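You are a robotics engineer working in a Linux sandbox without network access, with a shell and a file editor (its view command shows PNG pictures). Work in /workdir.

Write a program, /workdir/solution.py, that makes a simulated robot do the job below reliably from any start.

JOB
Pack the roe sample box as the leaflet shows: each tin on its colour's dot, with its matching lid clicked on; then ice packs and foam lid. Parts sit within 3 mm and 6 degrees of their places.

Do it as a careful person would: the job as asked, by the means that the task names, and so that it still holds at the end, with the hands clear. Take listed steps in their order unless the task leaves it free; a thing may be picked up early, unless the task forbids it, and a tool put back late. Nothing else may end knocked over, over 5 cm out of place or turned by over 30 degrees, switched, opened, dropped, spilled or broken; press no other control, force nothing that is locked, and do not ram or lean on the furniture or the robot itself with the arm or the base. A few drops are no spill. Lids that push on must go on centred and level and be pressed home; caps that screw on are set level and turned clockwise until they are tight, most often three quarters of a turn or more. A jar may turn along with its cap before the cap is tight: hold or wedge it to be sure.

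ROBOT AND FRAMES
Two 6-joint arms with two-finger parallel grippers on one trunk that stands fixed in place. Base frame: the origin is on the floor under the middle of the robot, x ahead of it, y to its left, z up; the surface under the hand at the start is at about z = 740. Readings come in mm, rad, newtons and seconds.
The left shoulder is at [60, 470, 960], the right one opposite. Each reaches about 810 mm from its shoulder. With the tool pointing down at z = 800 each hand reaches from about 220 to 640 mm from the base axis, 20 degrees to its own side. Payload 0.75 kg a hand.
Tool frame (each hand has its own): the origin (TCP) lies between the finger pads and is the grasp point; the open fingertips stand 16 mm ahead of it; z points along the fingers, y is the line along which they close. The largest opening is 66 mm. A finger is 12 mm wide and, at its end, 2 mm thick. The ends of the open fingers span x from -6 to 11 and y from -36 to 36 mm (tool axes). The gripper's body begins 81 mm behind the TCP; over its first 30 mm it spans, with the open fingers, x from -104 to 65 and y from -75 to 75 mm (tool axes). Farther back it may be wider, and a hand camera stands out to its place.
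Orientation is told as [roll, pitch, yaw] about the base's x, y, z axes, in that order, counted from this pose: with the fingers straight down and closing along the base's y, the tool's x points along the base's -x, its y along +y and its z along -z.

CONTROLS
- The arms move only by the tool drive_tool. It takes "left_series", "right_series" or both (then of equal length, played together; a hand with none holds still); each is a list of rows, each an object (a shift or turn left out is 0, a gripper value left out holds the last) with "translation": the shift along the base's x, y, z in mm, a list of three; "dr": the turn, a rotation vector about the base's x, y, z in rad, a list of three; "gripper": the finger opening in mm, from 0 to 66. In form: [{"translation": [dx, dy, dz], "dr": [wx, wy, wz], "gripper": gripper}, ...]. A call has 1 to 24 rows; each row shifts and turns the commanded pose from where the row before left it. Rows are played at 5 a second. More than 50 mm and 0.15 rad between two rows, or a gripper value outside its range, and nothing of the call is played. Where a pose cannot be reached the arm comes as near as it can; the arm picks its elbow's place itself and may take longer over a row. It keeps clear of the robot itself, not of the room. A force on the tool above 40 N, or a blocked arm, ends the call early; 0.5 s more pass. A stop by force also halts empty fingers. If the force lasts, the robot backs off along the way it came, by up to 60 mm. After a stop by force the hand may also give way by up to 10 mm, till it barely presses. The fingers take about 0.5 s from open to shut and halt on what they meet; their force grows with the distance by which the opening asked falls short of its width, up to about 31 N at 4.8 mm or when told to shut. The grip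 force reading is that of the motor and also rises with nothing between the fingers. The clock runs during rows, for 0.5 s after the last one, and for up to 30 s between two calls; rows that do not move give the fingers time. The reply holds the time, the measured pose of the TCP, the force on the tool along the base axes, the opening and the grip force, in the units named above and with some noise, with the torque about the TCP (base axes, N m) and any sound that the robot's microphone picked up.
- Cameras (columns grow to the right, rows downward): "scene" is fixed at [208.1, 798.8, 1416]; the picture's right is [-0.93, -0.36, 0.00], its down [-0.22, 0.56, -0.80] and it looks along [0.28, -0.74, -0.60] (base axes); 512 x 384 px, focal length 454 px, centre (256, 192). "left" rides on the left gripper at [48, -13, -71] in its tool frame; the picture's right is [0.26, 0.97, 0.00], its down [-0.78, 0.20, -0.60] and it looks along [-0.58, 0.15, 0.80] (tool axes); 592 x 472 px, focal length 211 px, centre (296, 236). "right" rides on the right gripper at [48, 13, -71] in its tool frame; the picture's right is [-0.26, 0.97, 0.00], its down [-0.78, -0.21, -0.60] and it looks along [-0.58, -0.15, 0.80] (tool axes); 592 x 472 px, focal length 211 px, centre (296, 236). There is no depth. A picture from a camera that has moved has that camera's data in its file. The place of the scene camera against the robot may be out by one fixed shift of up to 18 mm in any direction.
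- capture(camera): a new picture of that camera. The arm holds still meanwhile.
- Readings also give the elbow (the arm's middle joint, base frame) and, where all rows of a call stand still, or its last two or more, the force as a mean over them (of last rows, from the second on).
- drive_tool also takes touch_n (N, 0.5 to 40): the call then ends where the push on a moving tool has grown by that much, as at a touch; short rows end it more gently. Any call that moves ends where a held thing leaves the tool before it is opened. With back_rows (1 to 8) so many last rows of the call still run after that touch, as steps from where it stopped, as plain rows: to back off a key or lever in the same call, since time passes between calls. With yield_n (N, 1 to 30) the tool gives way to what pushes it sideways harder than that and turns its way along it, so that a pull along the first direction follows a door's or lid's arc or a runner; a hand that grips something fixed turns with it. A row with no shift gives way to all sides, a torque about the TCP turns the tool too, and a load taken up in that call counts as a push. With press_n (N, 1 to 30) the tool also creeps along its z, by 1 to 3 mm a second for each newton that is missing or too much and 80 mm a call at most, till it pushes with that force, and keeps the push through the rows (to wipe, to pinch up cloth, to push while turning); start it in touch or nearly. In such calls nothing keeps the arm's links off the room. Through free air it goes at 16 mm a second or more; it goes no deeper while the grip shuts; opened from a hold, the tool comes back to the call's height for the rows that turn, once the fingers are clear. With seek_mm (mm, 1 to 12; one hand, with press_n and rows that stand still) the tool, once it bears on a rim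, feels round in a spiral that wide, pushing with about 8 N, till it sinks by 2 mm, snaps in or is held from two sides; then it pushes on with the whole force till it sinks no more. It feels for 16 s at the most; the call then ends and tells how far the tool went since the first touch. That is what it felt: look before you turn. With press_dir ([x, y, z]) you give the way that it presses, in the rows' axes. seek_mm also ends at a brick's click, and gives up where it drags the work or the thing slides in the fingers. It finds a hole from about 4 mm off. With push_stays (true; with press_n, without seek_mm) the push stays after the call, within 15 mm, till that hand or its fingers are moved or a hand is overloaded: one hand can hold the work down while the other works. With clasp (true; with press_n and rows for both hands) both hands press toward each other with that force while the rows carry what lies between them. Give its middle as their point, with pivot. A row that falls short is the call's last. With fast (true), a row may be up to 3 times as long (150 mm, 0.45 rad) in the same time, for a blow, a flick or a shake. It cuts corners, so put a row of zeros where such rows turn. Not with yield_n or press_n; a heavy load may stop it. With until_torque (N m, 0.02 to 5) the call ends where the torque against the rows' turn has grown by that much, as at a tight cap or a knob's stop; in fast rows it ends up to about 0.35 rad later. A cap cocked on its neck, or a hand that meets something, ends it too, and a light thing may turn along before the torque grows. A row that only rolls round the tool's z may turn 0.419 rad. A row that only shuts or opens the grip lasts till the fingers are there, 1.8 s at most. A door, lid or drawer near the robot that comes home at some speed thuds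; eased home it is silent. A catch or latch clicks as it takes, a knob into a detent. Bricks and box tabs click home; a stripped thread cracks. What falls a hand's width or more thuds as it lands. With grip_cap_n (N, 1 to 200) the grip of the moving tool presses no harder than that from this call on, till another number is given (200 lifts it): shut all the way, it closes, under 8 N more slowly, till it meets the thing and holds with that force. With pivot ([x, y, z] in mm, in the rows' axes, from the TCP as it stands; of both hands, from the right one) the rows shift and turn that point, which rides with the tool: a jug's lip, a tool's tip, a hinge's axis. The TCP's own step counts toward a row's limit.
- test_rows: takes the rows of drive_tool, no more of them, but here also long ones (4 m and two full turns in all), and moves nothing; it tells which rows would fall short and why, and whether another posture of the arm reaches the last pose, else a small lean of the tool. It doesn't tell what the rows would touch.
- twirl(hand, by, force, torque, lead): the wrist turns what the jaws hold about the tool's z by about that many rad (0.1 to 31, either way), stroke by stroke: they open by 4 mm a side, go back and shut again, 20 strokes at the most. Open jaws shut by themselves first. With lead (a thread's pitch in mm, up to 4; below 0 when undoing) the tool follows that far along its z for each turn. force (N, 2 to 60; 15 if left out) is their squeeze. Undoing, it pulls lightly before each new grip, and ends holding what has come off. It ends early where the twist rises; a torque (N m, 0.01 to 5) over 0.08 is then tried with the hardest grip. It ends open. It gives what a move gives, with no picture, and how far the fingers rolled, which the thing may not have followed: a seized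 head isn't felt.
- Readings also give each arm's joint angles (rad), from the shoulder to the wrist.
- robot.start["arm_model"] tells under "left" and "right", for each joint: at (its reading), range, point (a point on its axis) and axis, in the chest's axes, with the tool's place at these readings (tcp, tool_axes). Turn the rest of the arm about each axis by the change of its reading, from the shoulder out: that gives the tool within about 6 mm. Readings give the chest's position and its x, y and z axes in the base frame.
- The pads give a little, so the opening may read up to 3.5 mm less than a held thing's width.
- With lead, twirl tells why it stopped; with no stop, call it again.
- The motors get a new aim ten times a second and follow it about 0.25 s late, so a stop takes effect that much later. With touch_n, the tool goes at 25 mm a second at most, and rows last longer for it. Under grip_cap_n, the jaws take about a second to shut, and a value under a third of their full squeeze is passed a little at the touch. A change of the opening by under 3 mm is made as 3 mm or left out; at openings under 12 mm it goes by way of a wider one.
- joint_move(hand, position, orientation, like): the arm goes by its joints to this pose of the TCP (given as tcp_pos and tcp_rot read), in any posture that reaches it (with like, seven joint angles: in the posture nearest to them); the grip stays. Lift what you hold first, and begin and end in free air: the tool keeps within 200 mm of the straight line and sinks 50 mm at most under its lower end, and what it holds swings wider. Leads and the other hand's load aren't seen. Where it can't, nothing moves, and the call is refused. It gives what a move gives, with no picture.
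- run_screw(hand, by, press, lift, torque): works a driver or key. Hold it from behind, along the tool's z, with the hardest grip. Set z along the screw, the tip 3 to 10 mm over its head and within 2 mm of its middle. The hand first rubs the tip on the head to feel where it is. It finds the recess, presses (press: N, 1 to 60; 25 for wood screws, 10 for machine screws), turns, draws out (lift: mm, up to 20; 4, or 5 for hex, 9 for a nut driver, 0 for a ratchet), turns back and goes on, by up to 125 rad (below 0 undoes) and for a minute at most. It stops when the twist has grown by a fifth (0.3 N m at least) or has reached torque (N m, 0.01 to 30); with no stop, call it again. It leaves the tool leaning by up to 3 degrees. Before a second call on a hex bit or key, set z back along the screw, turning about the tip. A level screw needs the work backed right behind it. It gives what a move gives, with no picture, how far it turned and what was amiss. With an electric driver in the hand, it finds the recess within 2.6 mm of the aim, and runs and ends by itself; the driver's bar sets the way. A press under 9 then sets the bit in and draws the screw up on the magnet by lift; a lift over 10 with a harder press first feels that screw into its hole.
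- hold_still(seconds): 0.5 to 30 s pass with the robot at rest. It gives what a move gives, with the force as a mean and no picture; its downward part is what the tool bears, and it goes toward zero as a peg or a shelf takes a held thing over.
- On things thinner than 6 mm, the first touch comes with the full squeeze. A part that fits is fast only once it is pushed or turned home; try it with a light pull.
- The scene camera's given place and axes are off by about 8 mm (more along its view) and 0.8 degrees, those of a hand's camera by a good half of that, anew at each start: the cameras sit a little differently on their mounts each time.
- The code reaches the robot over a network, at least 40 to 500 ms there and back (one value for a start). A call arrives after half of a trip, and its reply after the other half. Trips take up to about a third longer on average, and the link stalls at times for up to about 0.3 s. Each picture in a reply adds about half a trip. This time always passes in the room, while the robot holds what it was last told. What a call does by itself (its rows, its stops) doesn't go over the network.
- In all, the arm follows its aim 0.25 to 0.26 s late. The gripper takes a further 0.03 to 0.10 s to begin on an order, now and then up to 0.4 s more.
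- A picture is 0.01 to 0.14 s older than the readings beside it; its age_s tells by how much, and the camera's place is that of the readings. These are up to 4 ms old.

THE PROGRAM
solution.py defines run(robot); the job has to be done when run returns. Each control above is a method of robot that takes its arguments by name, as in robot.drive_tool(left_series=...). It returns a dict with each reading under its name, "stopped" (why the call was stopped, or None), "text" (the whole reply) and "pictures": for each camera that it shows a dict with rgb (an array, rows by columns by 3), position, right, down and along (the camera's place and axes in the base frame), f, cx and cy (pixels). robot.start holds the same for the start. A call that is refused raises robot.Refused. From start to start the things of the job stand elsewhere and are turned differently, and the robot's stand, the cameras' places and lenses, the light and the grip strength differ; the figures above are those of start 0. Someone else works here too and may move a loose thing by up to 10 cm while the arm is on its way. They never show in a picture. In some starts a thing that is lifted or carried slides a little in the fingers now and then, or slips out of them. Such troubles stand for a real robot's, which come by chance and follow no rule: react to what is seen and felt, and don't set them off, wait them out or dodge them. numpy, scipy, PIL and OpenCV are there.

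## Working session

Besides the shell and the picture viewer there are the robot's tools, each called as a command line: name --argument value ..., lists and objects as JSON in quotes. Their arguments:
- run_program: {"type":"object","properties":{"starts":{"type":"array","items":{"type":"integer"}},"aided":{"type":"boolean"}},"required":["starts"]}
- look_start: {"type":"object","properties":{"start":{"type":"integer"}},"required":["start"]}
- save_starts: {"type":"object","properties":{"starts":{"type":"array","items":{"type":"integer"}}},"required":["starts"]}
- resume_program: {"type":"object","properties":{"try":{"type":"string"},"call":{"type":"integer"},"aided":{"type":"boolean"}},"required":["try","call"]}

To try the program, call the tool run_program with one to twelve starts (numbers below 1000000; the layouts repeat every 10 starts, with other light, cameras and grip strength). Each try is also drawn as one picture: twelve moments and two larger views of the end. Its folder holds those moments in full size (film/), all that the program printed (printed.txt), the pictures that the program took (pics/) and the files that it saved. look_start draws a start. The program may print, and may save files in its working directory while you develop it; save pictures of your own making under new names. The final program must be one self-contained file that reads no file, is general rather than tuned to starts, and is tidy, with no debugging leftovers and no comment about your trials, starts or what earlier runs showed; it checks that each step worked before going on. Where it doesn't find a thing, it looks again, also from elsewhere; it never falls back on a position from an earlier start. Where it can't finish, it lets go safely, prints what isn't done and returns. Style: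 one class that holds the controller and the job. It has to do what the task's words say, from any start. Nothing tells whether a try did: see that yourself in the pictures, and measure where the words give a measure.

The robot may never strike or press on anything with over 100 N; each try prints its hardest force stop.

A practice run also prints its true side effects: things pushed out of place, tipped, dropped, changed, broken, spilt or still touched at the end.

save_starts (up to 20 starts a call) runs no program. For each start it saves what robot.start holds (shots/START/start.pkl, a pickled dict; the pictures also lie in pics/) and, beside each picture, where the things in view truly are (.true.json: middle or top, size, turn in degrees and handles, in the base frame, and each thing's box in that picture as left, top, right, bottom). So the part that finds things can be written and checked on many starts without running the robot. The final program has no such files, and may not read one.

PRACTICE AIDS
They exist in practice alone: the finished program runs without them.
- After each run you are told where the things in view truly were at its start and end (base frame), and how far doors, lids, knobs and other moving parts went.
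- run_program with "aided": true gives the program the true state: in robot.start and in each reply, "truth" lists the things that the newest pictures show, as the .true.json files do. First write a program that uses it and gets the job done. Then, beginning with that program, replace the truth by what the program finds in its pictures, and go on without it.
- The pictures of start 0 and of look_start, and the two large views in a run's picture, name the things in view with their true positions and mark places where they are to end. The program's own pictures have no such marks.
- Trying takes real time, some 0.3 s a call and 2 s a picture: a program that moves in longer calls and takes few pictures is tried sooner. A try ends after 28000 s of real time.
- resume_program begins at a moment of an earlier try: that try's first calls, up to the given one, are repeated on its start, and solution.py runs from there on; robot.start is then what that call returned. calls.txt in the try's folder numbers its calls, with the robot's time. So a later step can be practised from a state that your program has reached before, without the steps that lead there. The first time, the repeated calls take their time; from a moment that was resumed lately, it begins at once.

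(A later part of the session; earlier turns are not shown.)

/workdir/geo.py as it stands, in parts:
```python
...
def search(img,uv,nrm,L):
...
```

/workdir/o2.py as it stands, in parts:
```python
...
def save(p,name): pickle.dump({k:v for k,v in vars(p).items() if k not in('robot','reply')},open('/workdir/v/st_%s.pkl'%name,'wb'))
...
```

View /workdir/runs/053_start42181/film.png

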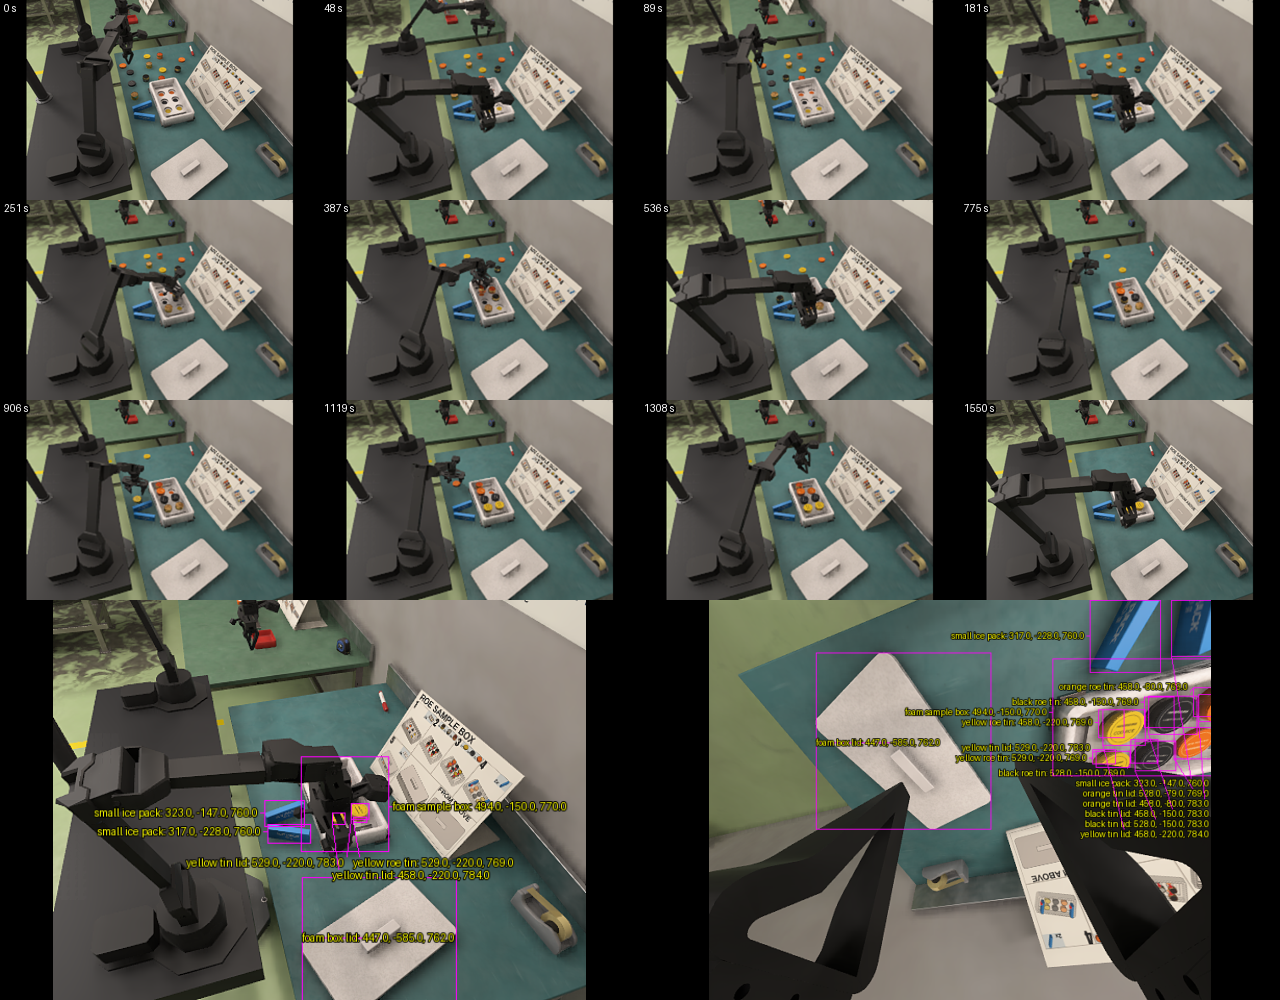

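```bash
cd /workdir; awk '$2>=760' runs/053_start42181/calls.txt | awk '{printf "%s:%s:%s ", $1,$2,substr($4,1,1)} END{print ""}' | cut -c1-4000; ls runs/053_start42181/pics/*.png | sed 's/.*\///; s/_left.png/L/; s/_right.png/R/' | tr '\n' ' ' | tail -c 1000; echo; ls /tmp/*.py | tr '\n' ' '; ls src; cat dev.py | head -80
```

```text
435:760.0:d 436:762.4:d 437:764.5:d 438:768.6:d 439:769.8:d 440:771.9:d 441:772.3:c 442:774.7:d 443:775.1:c 444:777.1:d 445:777.5:c 446:779.1:d 447:780.4:d 448:782.3:d 449:788.1:d 450:789.4:d 451:789.8:c 452:792.5:d 453:792.9:c 454:794.4:d 455:795.6:d 456:796.9:d 457:797.2:c 458:798.8:d 459:800.0:d 460:801.3:d 461:801.6:c 462:803.3:d 463:804.3:d 464:806.4:d 465:806.8:c 466:809.5:d 467:809.9:c 468:812.3:d 469:812.7:c 470:814.6:d 471:815.0:c 472:816.4:d 473:817.7:d 474:818.8:d 475:819.1:c 476:820.7:d 477:822.0:d 478:823.2:d 479:823.6:c 480:825.3:d 481:825.6:c 482:827.1:d 483:828.6:d 484:830.8:d 485:831.2:c 486:833.1:d 487:834.6:d 488:836.5:d 489:838.0:d 490:839.5:d 491:841.6:d 492:843.7:d 493:849.7:d 494:853.8:d 495:855.1:d 496:856.4:d 497:856.7:c 498:859.1:d 499:859.4:c 500:861.8:d 501:862.2:c 502:863.8:d 503:865.2:d 504:866.3:d 505:868.3:d 506:874.7:d 507:876.2:d 508:876.5:c 509:879.7:d 510:881.0:d 511:882.0:d 512:883.1:d 513:884.1:d 514:885.6:d 515:887.9:d 516:893.8:d 517:895.3:d 518:900.1:d 519:901.4:d 520:903.1:d 521:903.5:c 522:905.9:d 523:906.2:c 524:908.6:d 525:908.9:c 526:910.7:d 527:911.9:d 528:913.9:d 529:917.4:d 530:917.7:c 531:920.1:d 532:920.4:c 533:922.1:d 534:923.4:d 535:924.5:d 536:924.8:c 537:926.3:d 538:927.4:d 539:928.4:d 540:928.7:c 541:930.4:d 542:930.8:c 543:932.4:d 544:933.8:d 545:936.1:d 546:936.5:c 547:938.4:d 548:940.1:d 549:942.0:d 550:943.1:d 551:944.4:d 552:945.6:d 553:947.3:d 554:949.3:d 555:953.0:d 556:956.1:d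 557:957.4:d 558:958.6:d 559:959.0:c 560:961.5:d 561:961.8:c 562:964.1:d 563:964.4:c 564:966.2:d 565:967.5:d 566:968.5:d 567:970.0:d 568:977.4:d 569:978.9:d 570:979.2:c 571:982.4:d 572:983.7:d 573:984.8:d 574:985.9:d 575:986.9:d 576:988.4:d 577:990.8:d 578:996.7:d 579:997.8:d 580:1002.7:d 581:1004.0:d 582:1005.7:d 583:1006.0:c 584:1008.4:d 585:1008.8:c 586:1011.2:d 587:1011.5:c 588:1013.3:d 589:1014.6:d 590:1016.1:d 591:1020.5:d 592:1020.8:c 593:1023.1:d 594:1023.4:c 595:1025.1:d 596:1026.4:d 597:1027.7:d 598:1028.0:c 599:1029.5:d 600:1030.5:d 601:1031.6:d 602:1032.0:c 603:1033.7:d 604:1034.1:c 605:1035.5:d 606:1037.3:d 607:1039.6:d 608:1039.9:c 609:1041.9:d 610:1043.6:d 611:1045.4:d 612:1046.7:d 613:1047.8:d 614:1049.0:d 615:1050.9:d 616:1053.0:d 617:1056.7:d 618:1062.5:d 619:1064.7:d 620:1066.0:d 621:1067.2:d 622:1067.6:c 623:1070.1:d 624:1070.4:c 625:1072.7:d 626:1073.1:c 627:1074.9:d 628:1076.2:d 629:1078.1:d 630:1085.0:d 631:1086.4:d 632:1086.8:c 633:1090.1:d 634:1091.4:d 635:1092.4:d 636:1093.5:d 637:1094.5:d 638:1096.8:d 639:1099.1:d 640:1104.1:d 641:1109.8:d 642:1110.9:d 643:1112.1:d 644:1113.8:d 645:1114.1:c 646:1116.6:d 647:1117.0:c 648:1119.0:d 649:1119.4:c 650:1121.0:d 651:1122.2:d 652:1124.1:d 653:1128.1:d 654:1128.4:c 655:1130.8:d 656:1131.1:c 657:1132.8:d 658:1134.1:d 659:1135.1:d 660:1135.5:c 661:1136.9:d 662:1138.0:d 663:1139.1:d 664:1139.4:c 665:1141.1:d 666:1141.5:c 667:1142.9:d 668:1144.6:d 669:1146.9:d 670:1147.2:c 671:1149.2:d 672:1149.6:c 673:1151.5:d 674:1151.9:c 675:1153.8:d 676:1157.6:d 677:1159.4:d 678:1159.7:c 679:1163.6:d 680:1164.0:c 681:1166.5:d 682:1166.8:c 683:1171.0:d 684:1171.4:c 685:1175.6:d 686:1176.9:d 687:1177.2:c 688:1179.3:d 689:1179.7:c 690:1181.6:d 691:1181.9:c 692:1183.4:d 693:1184.6:d 694:1186.1:d 695:1188.4:d 696:1188.8:c 697:1190.8:d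 698:1191.2:c 699:1192.9:d 700:1194.1:d 701:1195.2:d 702:1195.5:c 703:1197.0:d 704:1198.1:d 705:1199.2:d 706:1199.5:c 707:1201.0:d 708:1201.4:c 709:1202.8:d 710:1204.7:d 711:1207.0:d 712:1207.4:c 713:1209.3:d 714:1209.7:c 715:1211.7:d 716:1214.2:d 717:1216.2:d 718:1217.9:d 719:1219.5:d 720:1221.2:d 721:1222.6:d 722:1223.7:d 723:1224.8:d 724:1225.8:d 725:1229.7:d 726:1231.8:d 727:1232.2:c 728:1234.1:d 729:1234.5:c 730:1236.4:d 731:1236.8:c 732:1238.4:d 733:1242.2:d 734:1244.2:d 735:1244.6:c 736:1248.5:d 737:1248.8:c 738:1251.3:d 739:1251.7:c 740:1255.5:d 741:1255.9:c 742:1261.1:d 743:1262.3:d 744:1262.7:c 745:1264.7:d 746:1265.1:c 747:1267.0:d 748:1267.3:c 749:1268.8:d 750:1270.0:d 751:1271.1:d 752:1273.1:d 753:1276.5:
239R 244R 248R 253R 258L 260L 262L 268L 280R 283R 285R 292R 294R 298R 303R 308R 312L 314L 316L 323L 336R 338R 340R 347R 349R 354R 358R 363R 367R 369R 371R 377R 379R 383R 387R 389R 393R 407L 409L 411L 418L 420L 424L 428L 431L 434L 448R 450R 452R 459R 461R 466R 470R 473R 477R 489R 492R 494R 500R 502R 506R 510R 514R 516R 518R 520R 525R 529R 531R 535R 547L 549L 552L 559L 572R 575R 577R 582R 584R 588R 592R 594R 598R 612L 614L 616L 623L 636R 639R 641R 646R 648R 652R 656R 658R 662R 677L 679L 681L 687L 700R 702R 705R 710R 712R 716R 720R 722R 726R 728R 730R 734R 736R 738R 740R 743R 746R 748R 753R 755R 759R 763R 765R 769R 771R 784R 786R 788R 793R 795R 797R 799R 802R 804R 806R 812R 814R 818R 822R 824R 828R 830R 832R 836R 839R 841R 843R 846R 848R 850R 856R 858R 862R 866R 868R 872R 874R 876R 880R 882R 884R 887R 890R 892R 894R 900R 902R 906R 910R 912R 916R 918R 920R 924R 926R 928R 930R 933R 935R 937R 943R 945R 949R 953R 955R 959R 961R 963R 967R 969R 971R 973R 976R 978R 980R 986R 988R 992R 997R 999R 
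/tmp/d.py /tmp/e.py /tmp/e2.py /tmp/f.py /tmp/j.py /tmp/k.py /tmp/m.py /tmp/mo.py /tmp/t.py /tmp/t2.py a_head.py
a_init.py
b_see.py
b_things.py
c_move.py
d_plan.py
e_survey.py
f_job.py
g_lost.py
h_work.py
import pickle,time,copy
np.set_printoptions(suppress=True,linewidth=200,precision=2)
class Tap:
    def __init__(s,robot): s.r=robot;s.start=robot.start;s.Refused=robot.Refused;s.n=0;s.f=open('calls.pkl','wb');pickle.dump(s.start,s.f);s.last=s.start
    def __getattr__(s,name):
        def call(**k):
            rep=getattr(s.r,name)(**k);s.n+=1;s.last=rep
            slim={a:b for a,b in rep.items() if a!='pictures'};slim['pictures']={c:{a:(cv2.imencode('.png',b)[1] if a=='rgb' else b) for a,b in p.items()} for c,p in rep.get('pictures',{}).items()}
            pickle.dump((name,k,slim),s.f);s.f.flush();return rep
        return call
LOG=open('log.txt','w')
def log(*a): print(*a,file=LOG,flush=True)
def hold_pose(at,yaw,tilt):
    R=turn('z',yaw)@turn('y',-tilt)@TOOL_DOWN[:3,:3]
    return pose(np.array(at,float)-TIP*R[:,2],R)
def up(p,z): return nudge(p,np.array([0,0,z,0,0,0.]))
def save_state(p):
    import types
    pickle.dump({k:v for k,v in vars(p).items() if k not in('robot','reply') and not isinstance(v,types.FunctionType)},open('state.pkl','wb'))
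def instrument(p,r):
    D=[1,1,1,57.3,57.3,57.3];stack=[]
    def wrapm(name,pre=None,post=None):
        f=getattr(p,name)
        def g(*a,**k):
            if pre: log(r.n,name,pre(*a,**k))
            try: o=f(*a,**k)
            except Exception as e:
                if pre: log(r.n,name,'RAISED',repr(e))
                raise
            if post:
                s=post(o,*a,**k)
                if s is not None: log(r.n,' ',name,s)
            return o
        setattr(p,name,g)
    def F(h): return 'F%s op%.1f %s %s'%(np.array(p.reply[h+'_wrist_force']).round(),p.opening[h],(p.reply['stopped'] or '')[:90],' '.join(l for l in p.reply['text'].split('\n') if 'heard' in l.lower()))
    def truth_rel(kind,at):
        T=r.last.get('truth')
        if not T: return ''
        T=T['things'] if isinstance(T,dict) else T
        B=[t for t in T if 'sample' in t['name']]
        if not B: return ''
        c=np.array(B[0]['centre'][:2]+[740.]);e=at-p.box_pose()[:3,3]+[0,0,SIZE[kind][2]/2 if kind!='cover' else 22]
        C=[t for t in T if {'tin':'roe tin','lid':'tin lid','pack':'pack','cover':'box lid'}[kind] in t['name']]
        if not C: return ''
        m=min(C,key=lambda t:np.linalg.norm(t['centre']-c-e));return 'est-true %s'%(e-(m['centre']-c)).round(1)
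    last={}
    FF=open('fits.pkl','wb')
    def fitpost(o,view,kind,*a,**k):
        if kind!='fingers' and not cur.get('mute'): pickle.dump((r.n,kind,{a:getattr(view,a) for a in ('hand','camera','f','centre','opening','read')},{a:b for a,b in vars(o).items()},p.mount,p.balance),FF);FF.flush()
        if kind not in last or o.count>last[kind].count: last[kind]=o
    def q(kind):
        o=last.pop(kind,None);return '-' if o is None else '%.2f/%d'%(o.share,o.count)
    wrapm('fit',post=fitpost);wrapm('look',post=lambda o,*a:last.clear())
    cur={}
    def inspre(step,seat): cur['step']=step;return '%s %s %s'%(step.kind,step.seat[:2,3],p.held.hand)
    def alignpost(o):
        c=p.carrying();s=p.box_pose()@cur['step'].seat;h=p.held.hand;ax=turn('z',p.bearing(h,c[:3,3]))
        return '%s box %s cont %s held %s rel(rad,tan,z) %s lean %.1f yaw %.1f inhand %s %s'%(o,q('box'),q('contents'),q(p.held.kind),((c-s)[:3,3]@ax).round(1),np.degrees(lean(c)),np.degrees(wrap(heading(c)-heading(s),np.pi)),p.held.pose[:3,3].round(1),truth_rel(p.held.kind,c[:3,3]))
    wrapm('insert',inspre,lambda o,*a:o);wrapm('align',post=alignpost)
    wrapm('enter_seat',post=lambda o,s,i:'%s lean %.1f'%(o,np.degrees(lean(p.carrying()))))
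    wrapm('sink',post=lambda o,g:'%s %s'%((between(g,p.carrying())*D).round(1),F(p.held.hand)))
    wrapm('choose_thing',post=lambda o:'%s %s %s %s cost %.1f tilt %.0f'%(o[1].kind,o[1].colour,o[1].pose[:2,3].round(),o[0].hand,o[0].cost,np.degrees(np.arccos(-o[0].hold[2,2]*.999999))))
    wrapm('pick',lambda:'',lambda o:p.held and 'held %s op %.1f'%(p.held.pose[:3,3].round(1),p.opening[p.held.hand]))
    wrapm('learn',post=lambda o,v,f:'%s %.2f/%d/%.2f sur %.1f step %s'%(f.kind,f.share,f.count,f.shown,f.surprise,(f.step*D).round(1)) if hasattr(f,'kind') else None)
    wrapm('lower',post=lambda o,h,g,**k:'%s %s %s'%(o,(between(g,p.tool(h))*D).round(1),F(h)))
    wrapm('set_down',lambda:'');wrapm('choose_spot',post=lambda o:None if o is None else o[:2,3])
    wrapm('draw',lambda h,t,ho,l:(h,l,(t.pose@ho)[2,:3]));wrapm('press',lambda h,s:cur.update(press=s) or p.snaps>s.snaps,lambda o,h,s:cur.update(press=0) or ('clicked' if p.snaps>s.snaps else 'False'))
    wrapm('creep',post=lambda o,h,*a,**k:'%s %s'%(((p.tool(h)[:3,3]-(p.box_pose()@cur['press'].seat)[:3,3])).round(1),F(h)) if cur.get('press') else None)
    wrapm('sight_seated',post=lambda o,v,s:'box %s top %s %s %s'%(q('box'),q(s.kind+' top'),None if o is None else (between(s.seat,o)*D).round(1),'' if o is None else truth_rel(s.kind,(p.box_pose()@o)[:3,3])))
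    wrapm('detour',post=lambda o,h,pa:'back %.0f up %.0f'%(max(distance(a,b) for a,b in zip(o,pa)),max(a[2,3]-b[2,3] for a,b in zip(o,pa))) if max(abs(a-b).max() for a,b in zip(o,pa))>1 else None)
    wrapm('cross',post=lambda o,h,g:'miss %s'%(between(p.tool(h),g)*D).round(0) if np.linalg.norm(between(p.tool(h),g)*[1,1,1,150,150,150])>22 else None)
    g0=p.go_on
    def go_on(go):
        try: g0(go)
        except (RuntimeError,ValueError) as e: log(r.n,'recover',repr(e));raise
    p.go_on=go_on
    wrapm('look_round',lambda x,*a:x)
    def lostpre(l,c):
        import gzip,types
        d={k:v for k,v in vars(p).items() if k not in('robot','reply','grid','lost') and not isinstance(v,types.FunctionType)}
```

```bash
cd /workdir && cat > /tmp/g.py <<'E'
import sys,glob,re
from PIL import Image, ImageDraw
run=sys.argv[1]; a,b=int(sys.argv[2]),int(sys.argv[3]); cols=int(sys.argv[4]) if len(sys.argv)>4 else 4
fs=sorted((int(re.search(r'/(\d+)_',f.split('pics')[1]).group(1)),f) for f in glob.glob(f'runs/{run}/pics/*.png'))
fs=[(n,f) for n,f in fs if a<=n<=b]
w=1776//cols;h=w*472//592
W=Image.new('RGB',(w*cols,h*((len(fs)+cols-1)//cols)))
for i,(n,f) in enumerate(fs):
    im=Image.open(f).convert('RGB').resize((w,h),Image.LANCZOS)
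    ImageDraw.Draw(im).text((5,5),f.split('/')[-1],fill=(255,0,0))
    W.paste(im,(w*(i%cols),h*(i//cols)))
W.save('v/b.png');print(len(fs),W.size)
E
python3 /tmp/g.py 053_start42181 700 760 5
```

```text
21 (1775, 1415)
```

View /workdir/v/b.png

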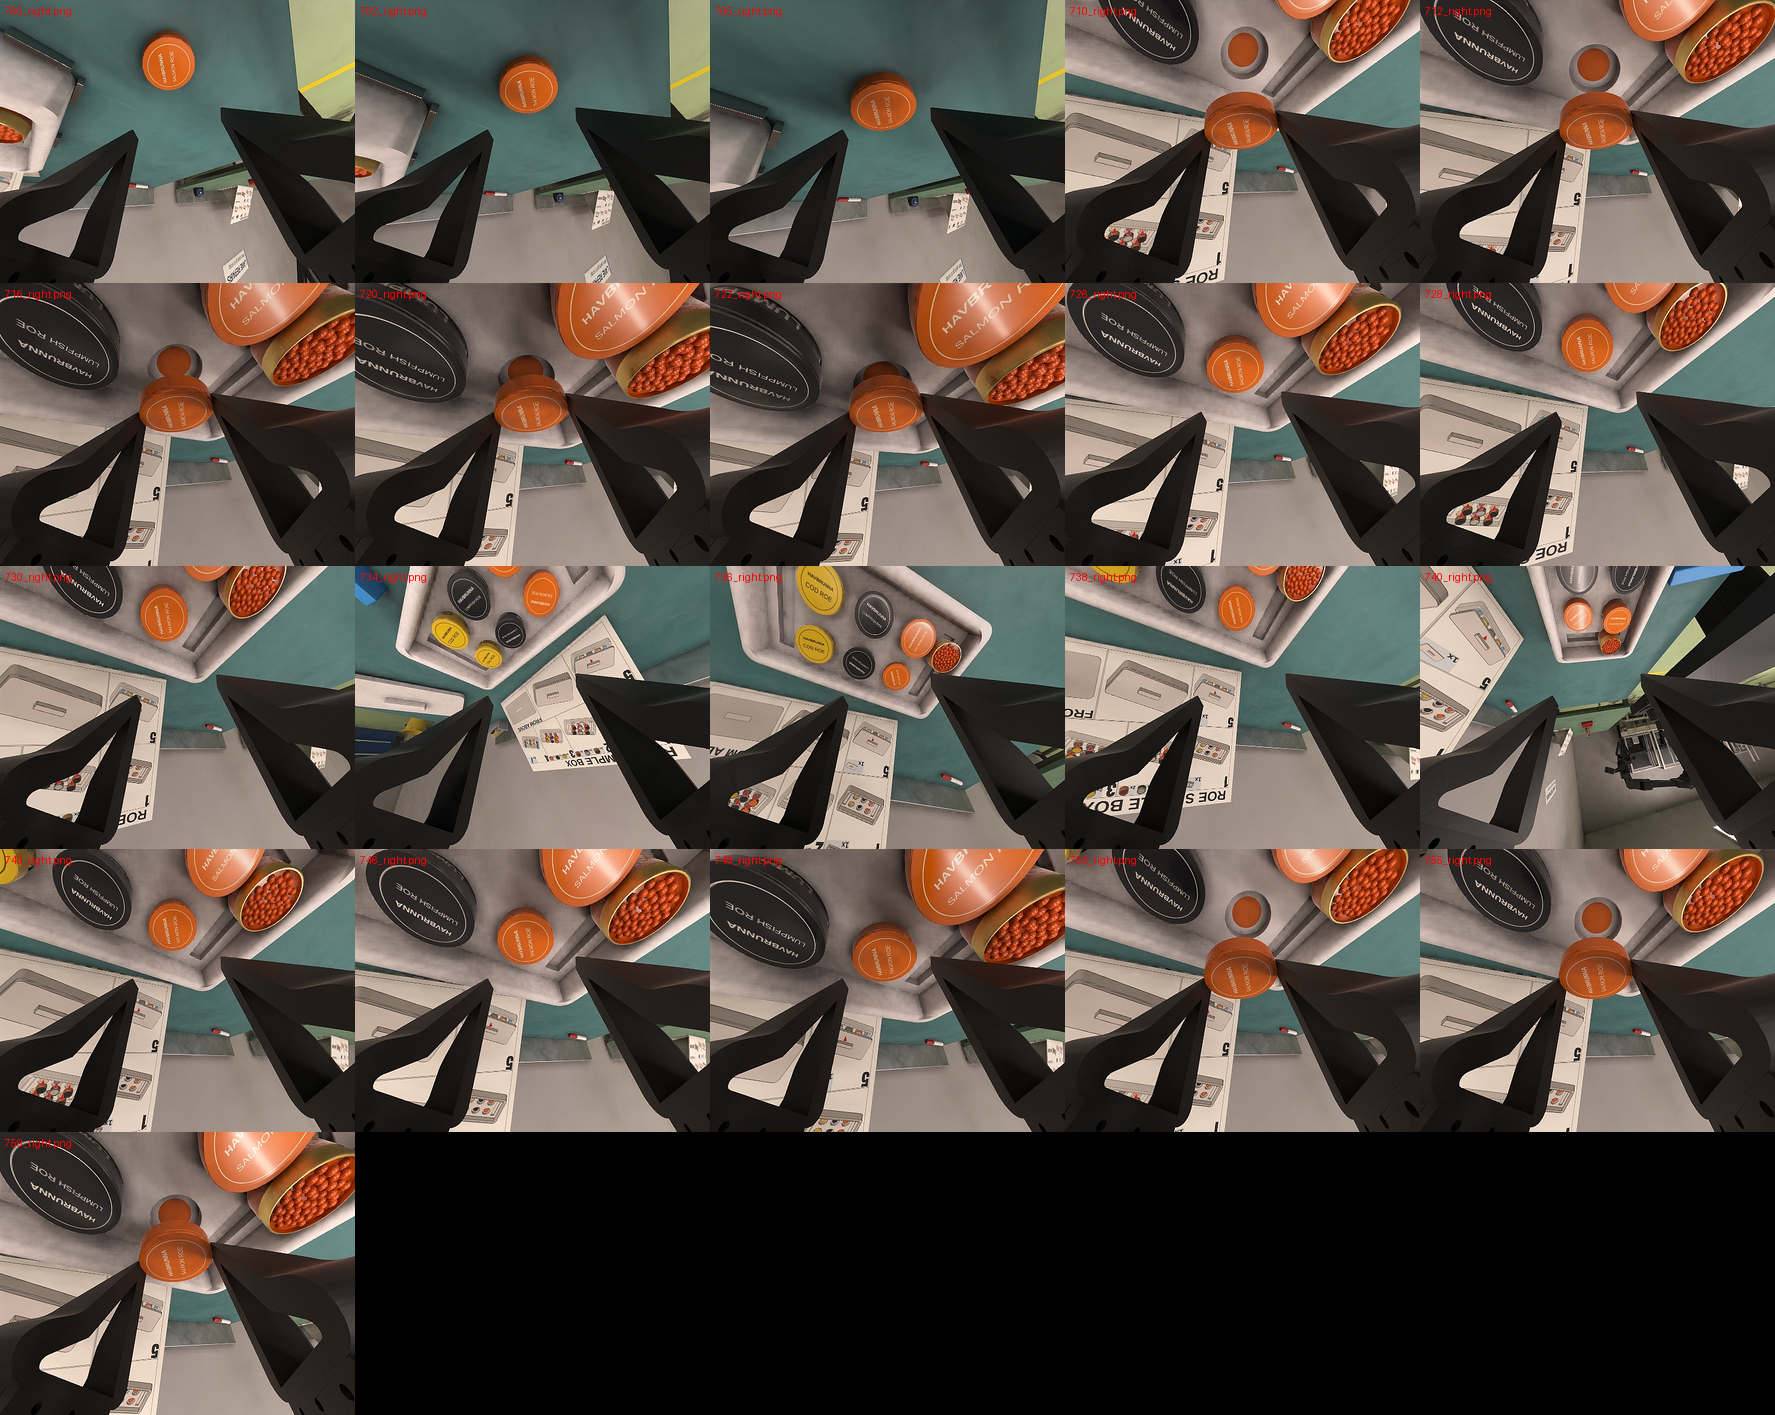

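```bash
cd /workdir && python3 /tmp/g.py 053_start42181 347 440 5;  awk '$1>=330 && $1<=436' runs/053_start42181/calls.txt | awk '{printf "%s:%s:%s ", $1,$2,substr($4,1,1)} END{print ""}'
```

```text
23 (1775, 1415)
330:595.9:d 331:597.9:d 332:602.2:d 333:602.5:c 334:604.6:d 335:605.0:c 336:606.8:d 337:608.1:d 338:609.1:d 339:609.5:c 340:611.0:d 341:612.0:d 342:613.1:d 343:613.5:c 344:615.2:d 345:615.5:c 346:617.0:d 347:618.4:d 348:620.7:d 349:621.1:c 350:623.0:d 351:624.7:d 352:626.6:d 353:628.0:d 354:629.5:d 355:630.9:d 356:633.4:d 357:635.4:d 358:640.0:d 359:644.6:d 360:645.8:d 361:647.1:d 362:647.4:c 363:650.0:d 364:650.3:c 365:652.4:d 366:652.8:c 367:654.4:d 368:655.7:d 369:656.9:d 370:658.4:d 371:663.1:d 372:663.4:c 373:665.6:d 374:665.9:c 375:667.3:d 376:669.0:d 377:670.5:d 378:670.8:c 379:672.2:d 380:673.3:d 381:674.4:d 382:674.7:c 383:676.3:d 384:677.5:d 385:677.9:c 386:684.9:d 387:686.4:d 388:686.7:c 389:689.8:d 390:691.2:d 391:692.3:d 392:693.3:d 393:694.4:d 394:695.8:d 395:698.1:d 396:704.3:d 397:705.5:d 398:711.4:d 399:712.6:d 400:714.3:d 401:714.6:c 402:717.0:d 403:717.3:c 404:719.5:d 405:719.8:c 406:721.4:d 407:722.5:d 408:723.5:d 409:724.6:d 410:726.6:d 411:730.3:d 412:730.6:c 413:732.6:d 414:733.0:c 415:734.6:d 416:735.8:d 417:737.1:d 418:737.4:c 419:739.0:d 420:740.1:d 421:741.1:d 422:741.5:c 423:743.1:d 424:744.3:d 425:744.7:c 426:746.0:d 427:747.5:d 428:749.8:d 429:750.2:c 430:752.0:d 431:753.7:d 432:755.6:d 433:757.0:d 434:758.5:d 435:760.0:d 436:762.4:d 
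```

View /workdir/v/b.png

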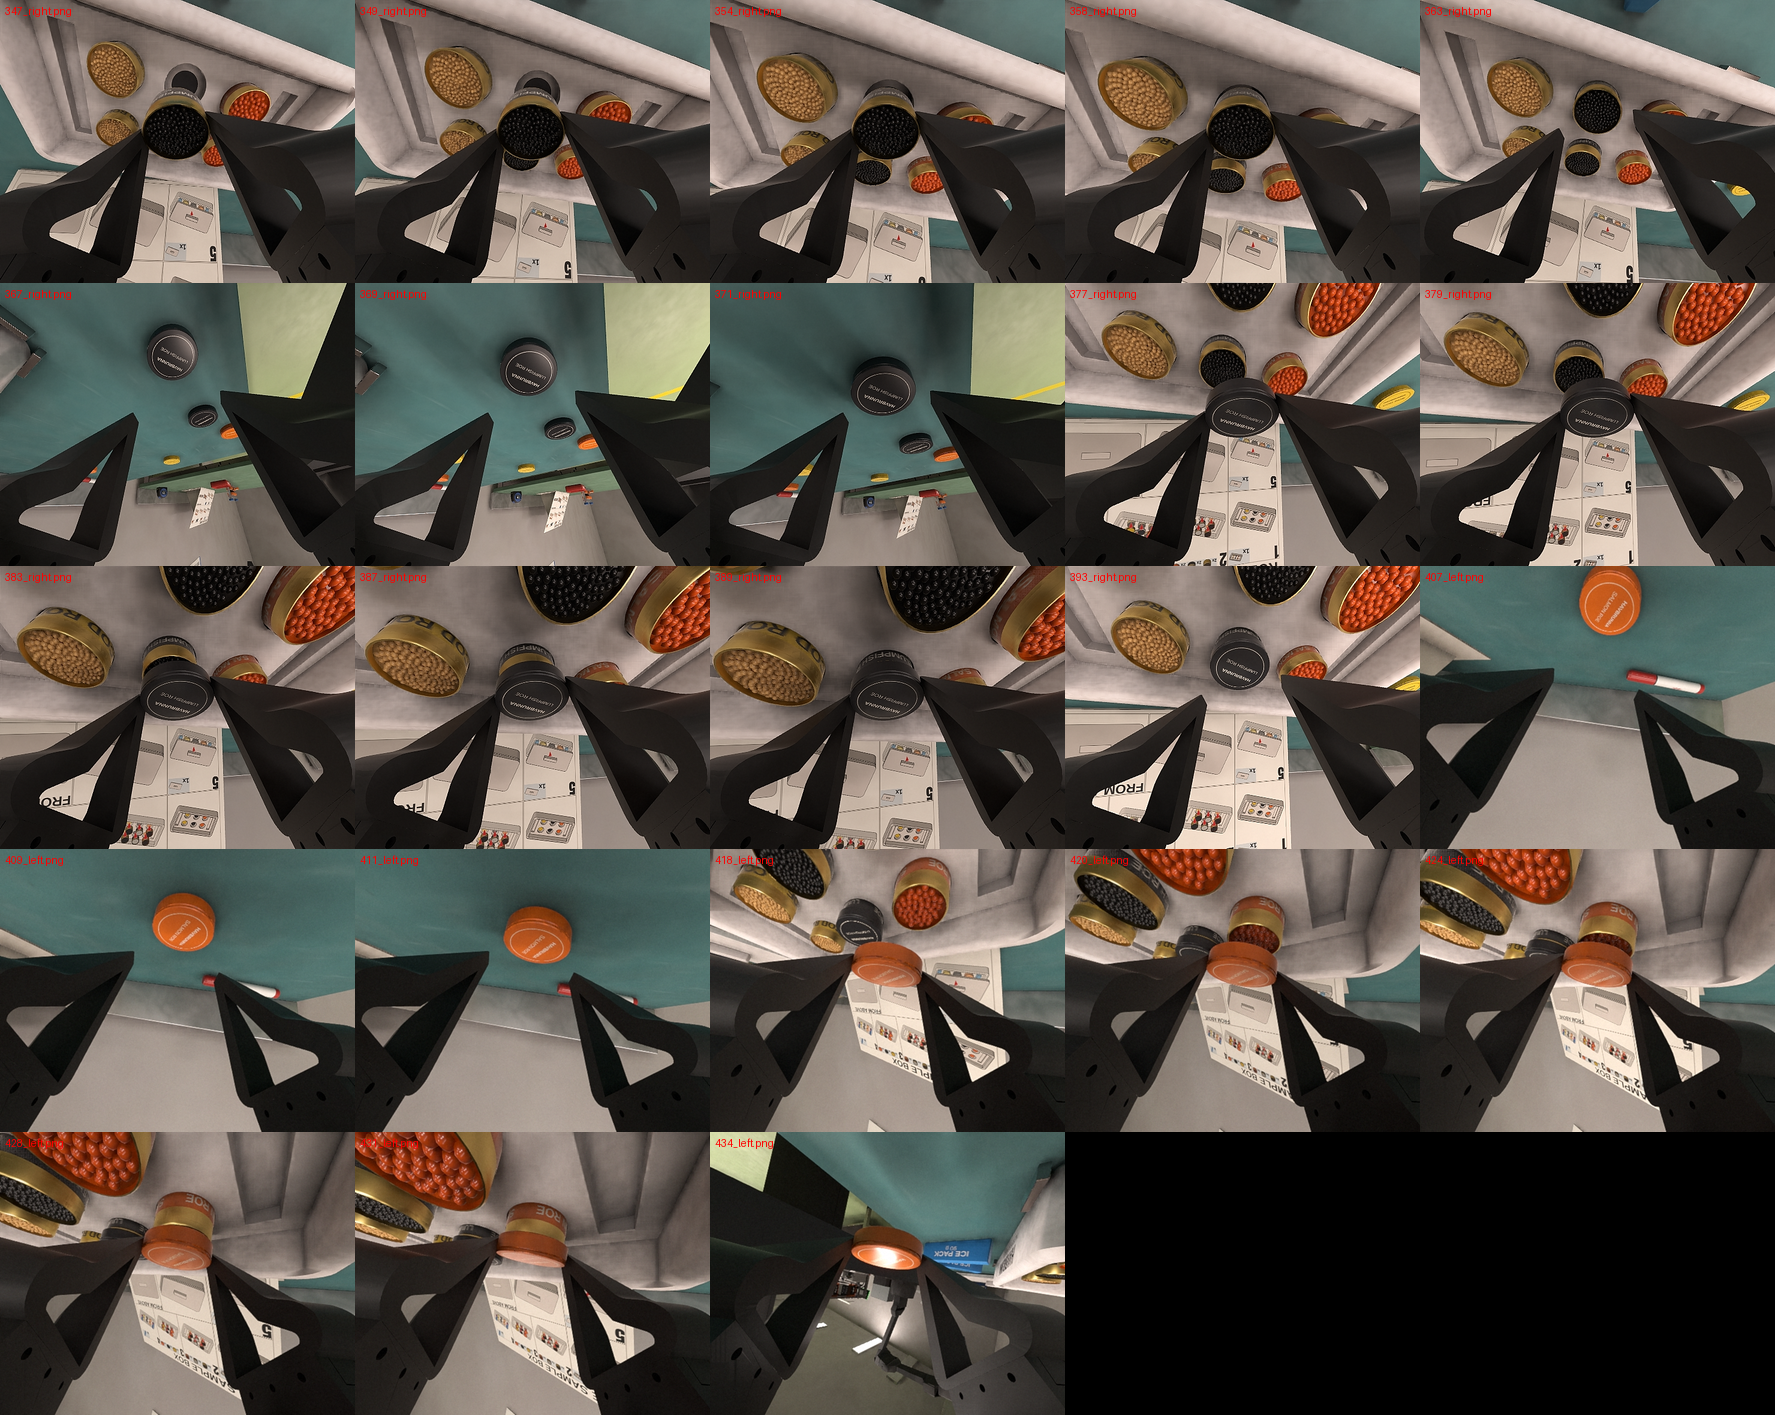

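```bash
cd /workdir && ls runs/053_start45414/pics/*.png | sed 's/.*\///; s/_left.png/L/; s/_right.png/R/' | tr '\n' ' ' | tail -c 420; echo; awk '$1>=560' runs/053_start45414/calls.txt | awk '{printf "%s:%s:%s ", $1,$2,substr($4,1,1)} END{print ""}'; python3 /tmp/g.py 053_start45414 612 650 4
```

```text
434R 438R 440R 444R 457R 459R 461R 467R 469R 473R 478R 481R 485R 498R 500R 502R 509R 511R 515R 519R 521R 525R 539L 541L 543L 550L 564R 566R 568R 574R 576R 580R 584R 586R 591R 602R 604R 607R 616R 619R 621R 623R 625R 627R 630R 632R 635L 637L 639L 641L 643L 645L 647L 650L 652L 654L 656L 658L 660L 663L 665L 668R 670R 672R 674R 676R 678R 680R 683R 685R 687R 689R 691R 693R 695R 697R 700R 702R 704R 706R 709R 711R 713R 715R 
560:782.2:d 561:782.3:c 562:783.8:d 563:784.8:d 564:785.6:d 565:786.8:d 566:791.0:d 567:792.7:d 568:795.5:d 569:797.4:d 570:797.5:c 571:800.8:d 572:800.9:c 573:803.0:d 574:803.2:c 575:806.5:d 576:806.6:c 577:839.2:d 578:839.3:c 579:842.7:d 580:842.8:c 581:844.9:d 582:845.0:c 583:848.4:d 584:848.5:c 585:853.9:d 586:857.8:d 587:857.9:c 588:860.0:d 589:860.1:c 590:862.3:d 591:862.4:c 592:864.5:d 593:864.6:c 594:866.7:d 595:866.8:c 596:869.0:d 597:869.1:c 598:871.2:d 599:871.3:c 600:876.9:d 601:877.9:d 602:878.0:c 603:880.1:d 604:880.2:c 605:882.3:d 606:882.4:c 607:884.6:d 608:884.7:c 609:886.8:d 610:886.9:c 611:889.0:d 612:889.1:c 613:891.2:d 614:891.4:c 615:893.5:d 616:893.6:c 617:897.7:d 618:901.6:d 619:901.7:c 620:903.9:d 621:904.0:c 622:906.1:d 623:906.2:c 624:908.3:d 625:908.4:c 626:910.5:d 627:910.6:c 628:912.7:d 629:912.8:c 630:915.0:d 631:915.1:c 632:920.7:d 633:921.8:d 634:921.9:c 635:924.0:d 636:924.1:c 637:926.2:d 638:926.4:c 639:928.5:d 640:928.6:c 641:930.7:d 642:930.8:c 643:932.9:d 644:933.0:c 645:935.1:d 646:935.2:c 647:937.3:d 648:937.4:c 649:942.5:d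 650:942.6:c 651:947.6:d 652:947.7:c 653:949.8:d 654:949.9:c 655:954.8:d 656:954.9:c 657:962.0:d 658:966.8:d 659:966.9:c 660:970.2:d 661:970.4:c 662:972.5:d 663:972.6:c 664:976.0:d 665:976.1:c 666:981.2:d 
16 (1776, 1416)
```

View /workdir/v/b.png

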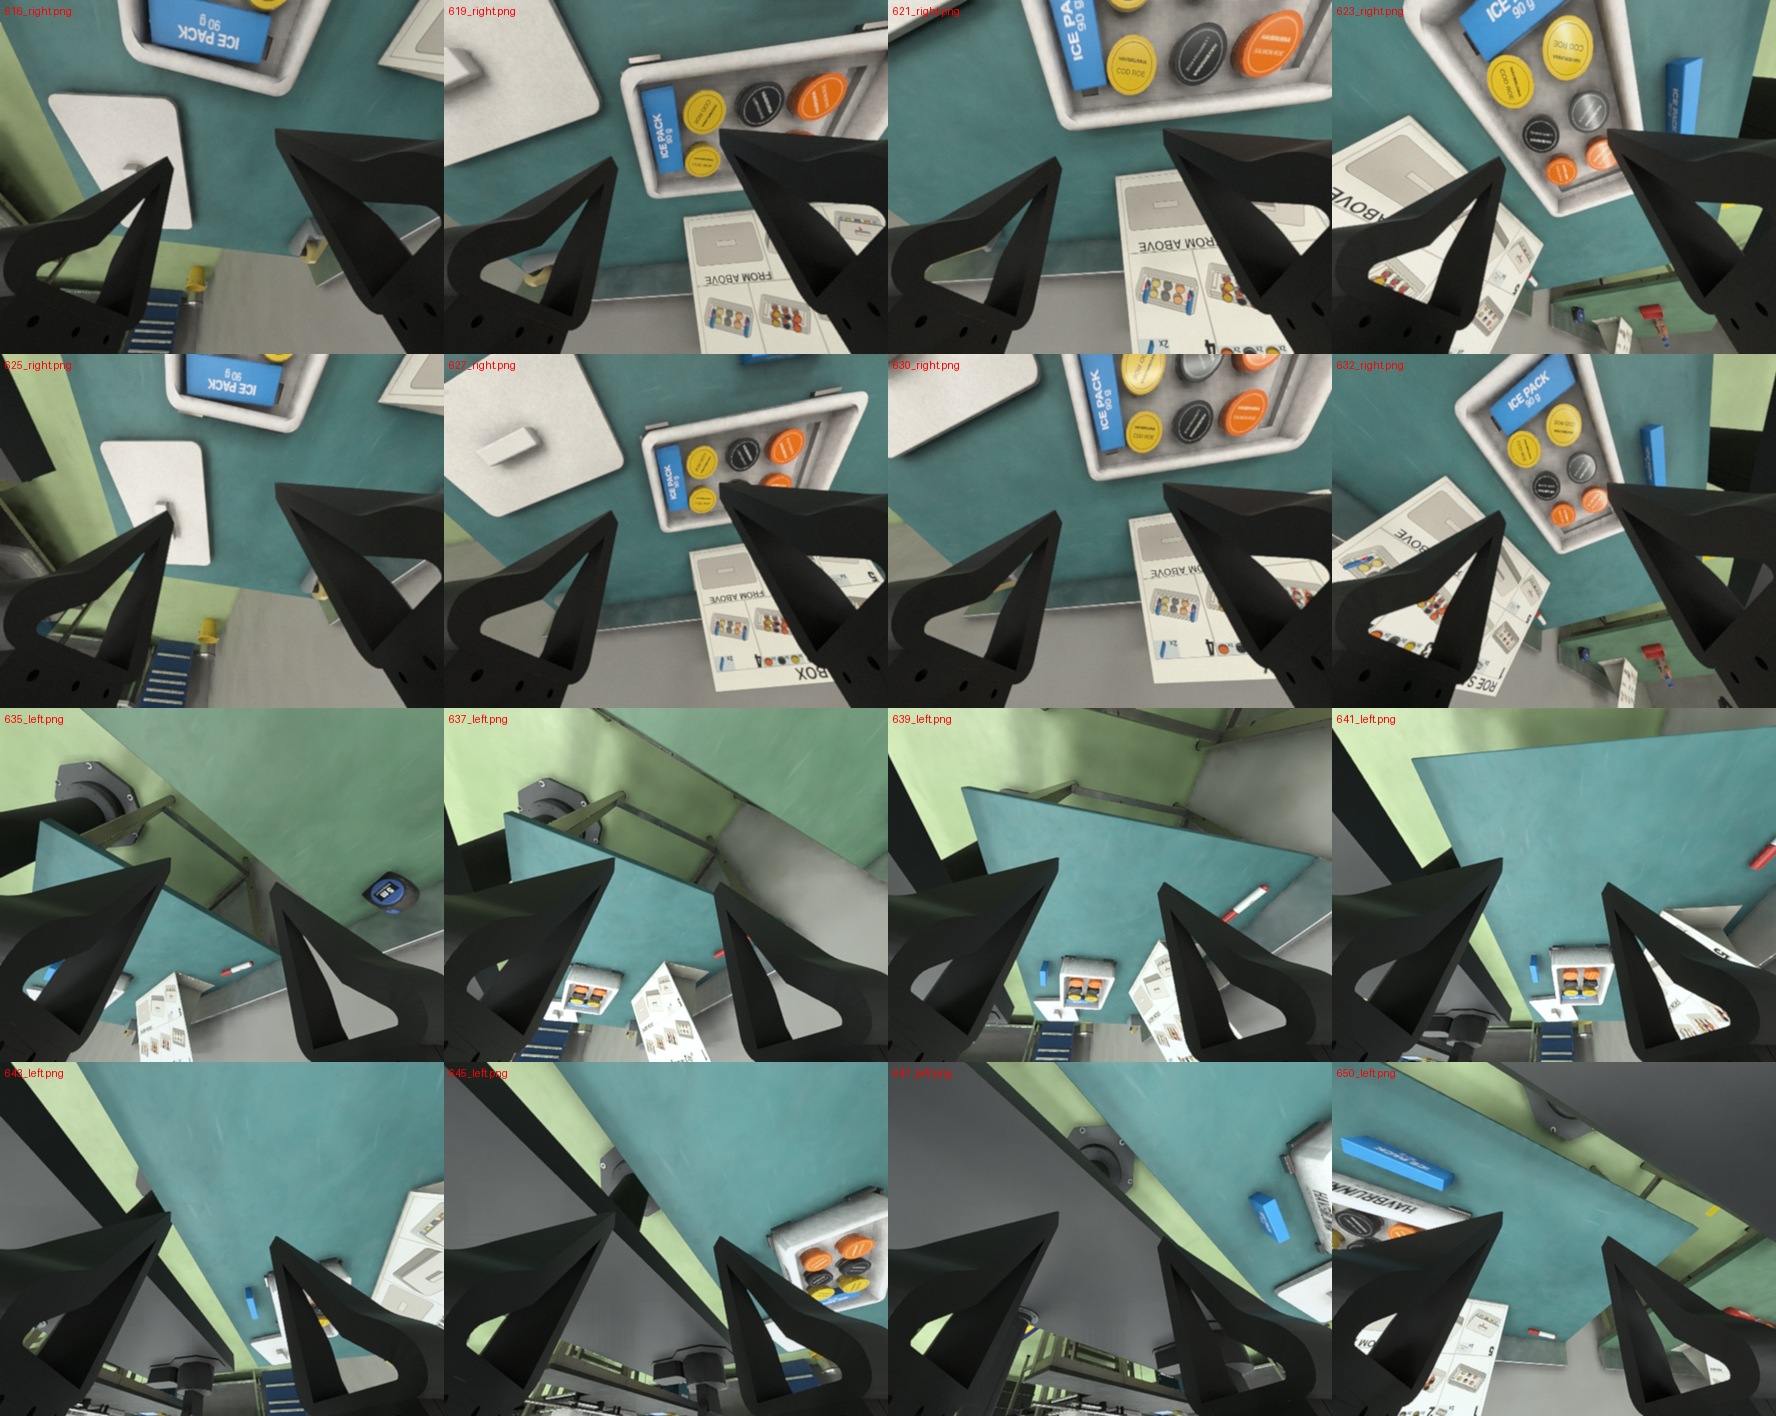

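```bash
cd /workdir && ls runs/053_start46525/pics/*.png | sed 's/.*\///; s/_left.png/L/; s/_right.png/R/' | tr '\n' ' ' | tail -c 1150; echo; awk '$1>=545 && $1<720' runs/053_start46525/calls.txt | awk '{printf "%s%s ", $1,substr($4,1,1)} END{print ""}'
```

```text
055R 057R 061R 063R 066R 068R 070R 073R 075R 077R 080R 082R 085R 089L 091L 094L 098L 100L 102L 105L 107L 109L 113L 115L 117L 125L 139R 141R 143R 153R 155R 157R 159R 163R 165R 167R 174R 177R 181R 185R 195R 199L 201L 204L 211L 224R 226R 228R 235R 237R 242R 246R 252R 257L 259L 261L 268L 281R 284R 286R 292R 294R 298R 302R 310R 314L 316L 318L 326L 338R 340R 342R 349R 351R 356R 360R 365R 369L 371L 373L 380L 391R 393R 395R 402R 404R 408R 412R 417R 421L 424L 426L 433L 445R 447R 449R 451R 453R 456R 458R 460R 468R 470R 474R 478R 483R 487R 489R 491R 497R 499R 504R 508R 510R 514R 526R 528R 530R 537R 539R 543R 547R 549R 553R 564R 566R 568R 575R 577R 581R 585R 588R 592R 603R 605R 607R 612R 614R 616R 618R 622R 624R 626R 638R 640R 642R 644R 648R 650R 652R 658R 661R 665R 669R 673R 675R 679R 683R 686R 690R 704L 706L 708L 714L 726R 728R 730R 736R 739R 743R 747R 749R 753R 766L 768L 770L 778L 791R 793R 795R 800R 802R 806R 810R 812R 816R 830L 832L 834L 841L 853R 855R 857R 862R 864R 868R 873R 875R 879R 890R 892R 895R 902R 904R 908R 912R 915R 918R 921R 923R 927R 934R 936R 940R 944R 948R 951R 953R 956R 959R 961R 964R 970R 972R 974R 976R 981R 985R 988R 991R 
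545d 546c 547d 548d 549d 550d 551d 552d 553d 554d 555d 556d 557c 558d 559c 560d 561c 562d 563d 564d 565c 566d 567c 568d 569c 570d 571c 572d 573d 574d 575c 576d 577c 578d 579c 580d 581d 582d 583d 584d 585d 586d 587d 588d 589d 590c 591d 592c 593d 594c 595d 596c 597d 598d 599d 600c 601d 602c 603d 604c 605d 606d 607d 608d 609d 610c 611d 612c 613d 614d 615d 616c 617d 618d 619d 620c 621d 622d 623d 624c 625d 626c 627d 628d 629d 630c 631d 632d 633d 634c 635d 636d 637c 638d 639d 640d 641c 642d 643d 644d 645d 646d 647d 648d 649d 650d 651d 652d 653d 654c 655d 656c 657d 658c 659d 660d 661d 662d 663d 664c 665d 666d 667d 668d 669d 670d 671d 672d 673d 674d 675d 676c 677d 678c 679d 680c 681d 682d 683d 684d 685d 686c 687d 688c 689d 690d 691d 692c 693d 694d 695d 696c 697d 698c 699d 700d 701d 702c 703d 704d 705d 706d 707d 708d 709d 710d 711d 712d 713d 714d 715c 716d 717c 718d 719c 
```

```bash
cd /workdir && python3 /tmp/g.py 053_start46525 612 690 5
```

```text
24 (1775, 1415)
```

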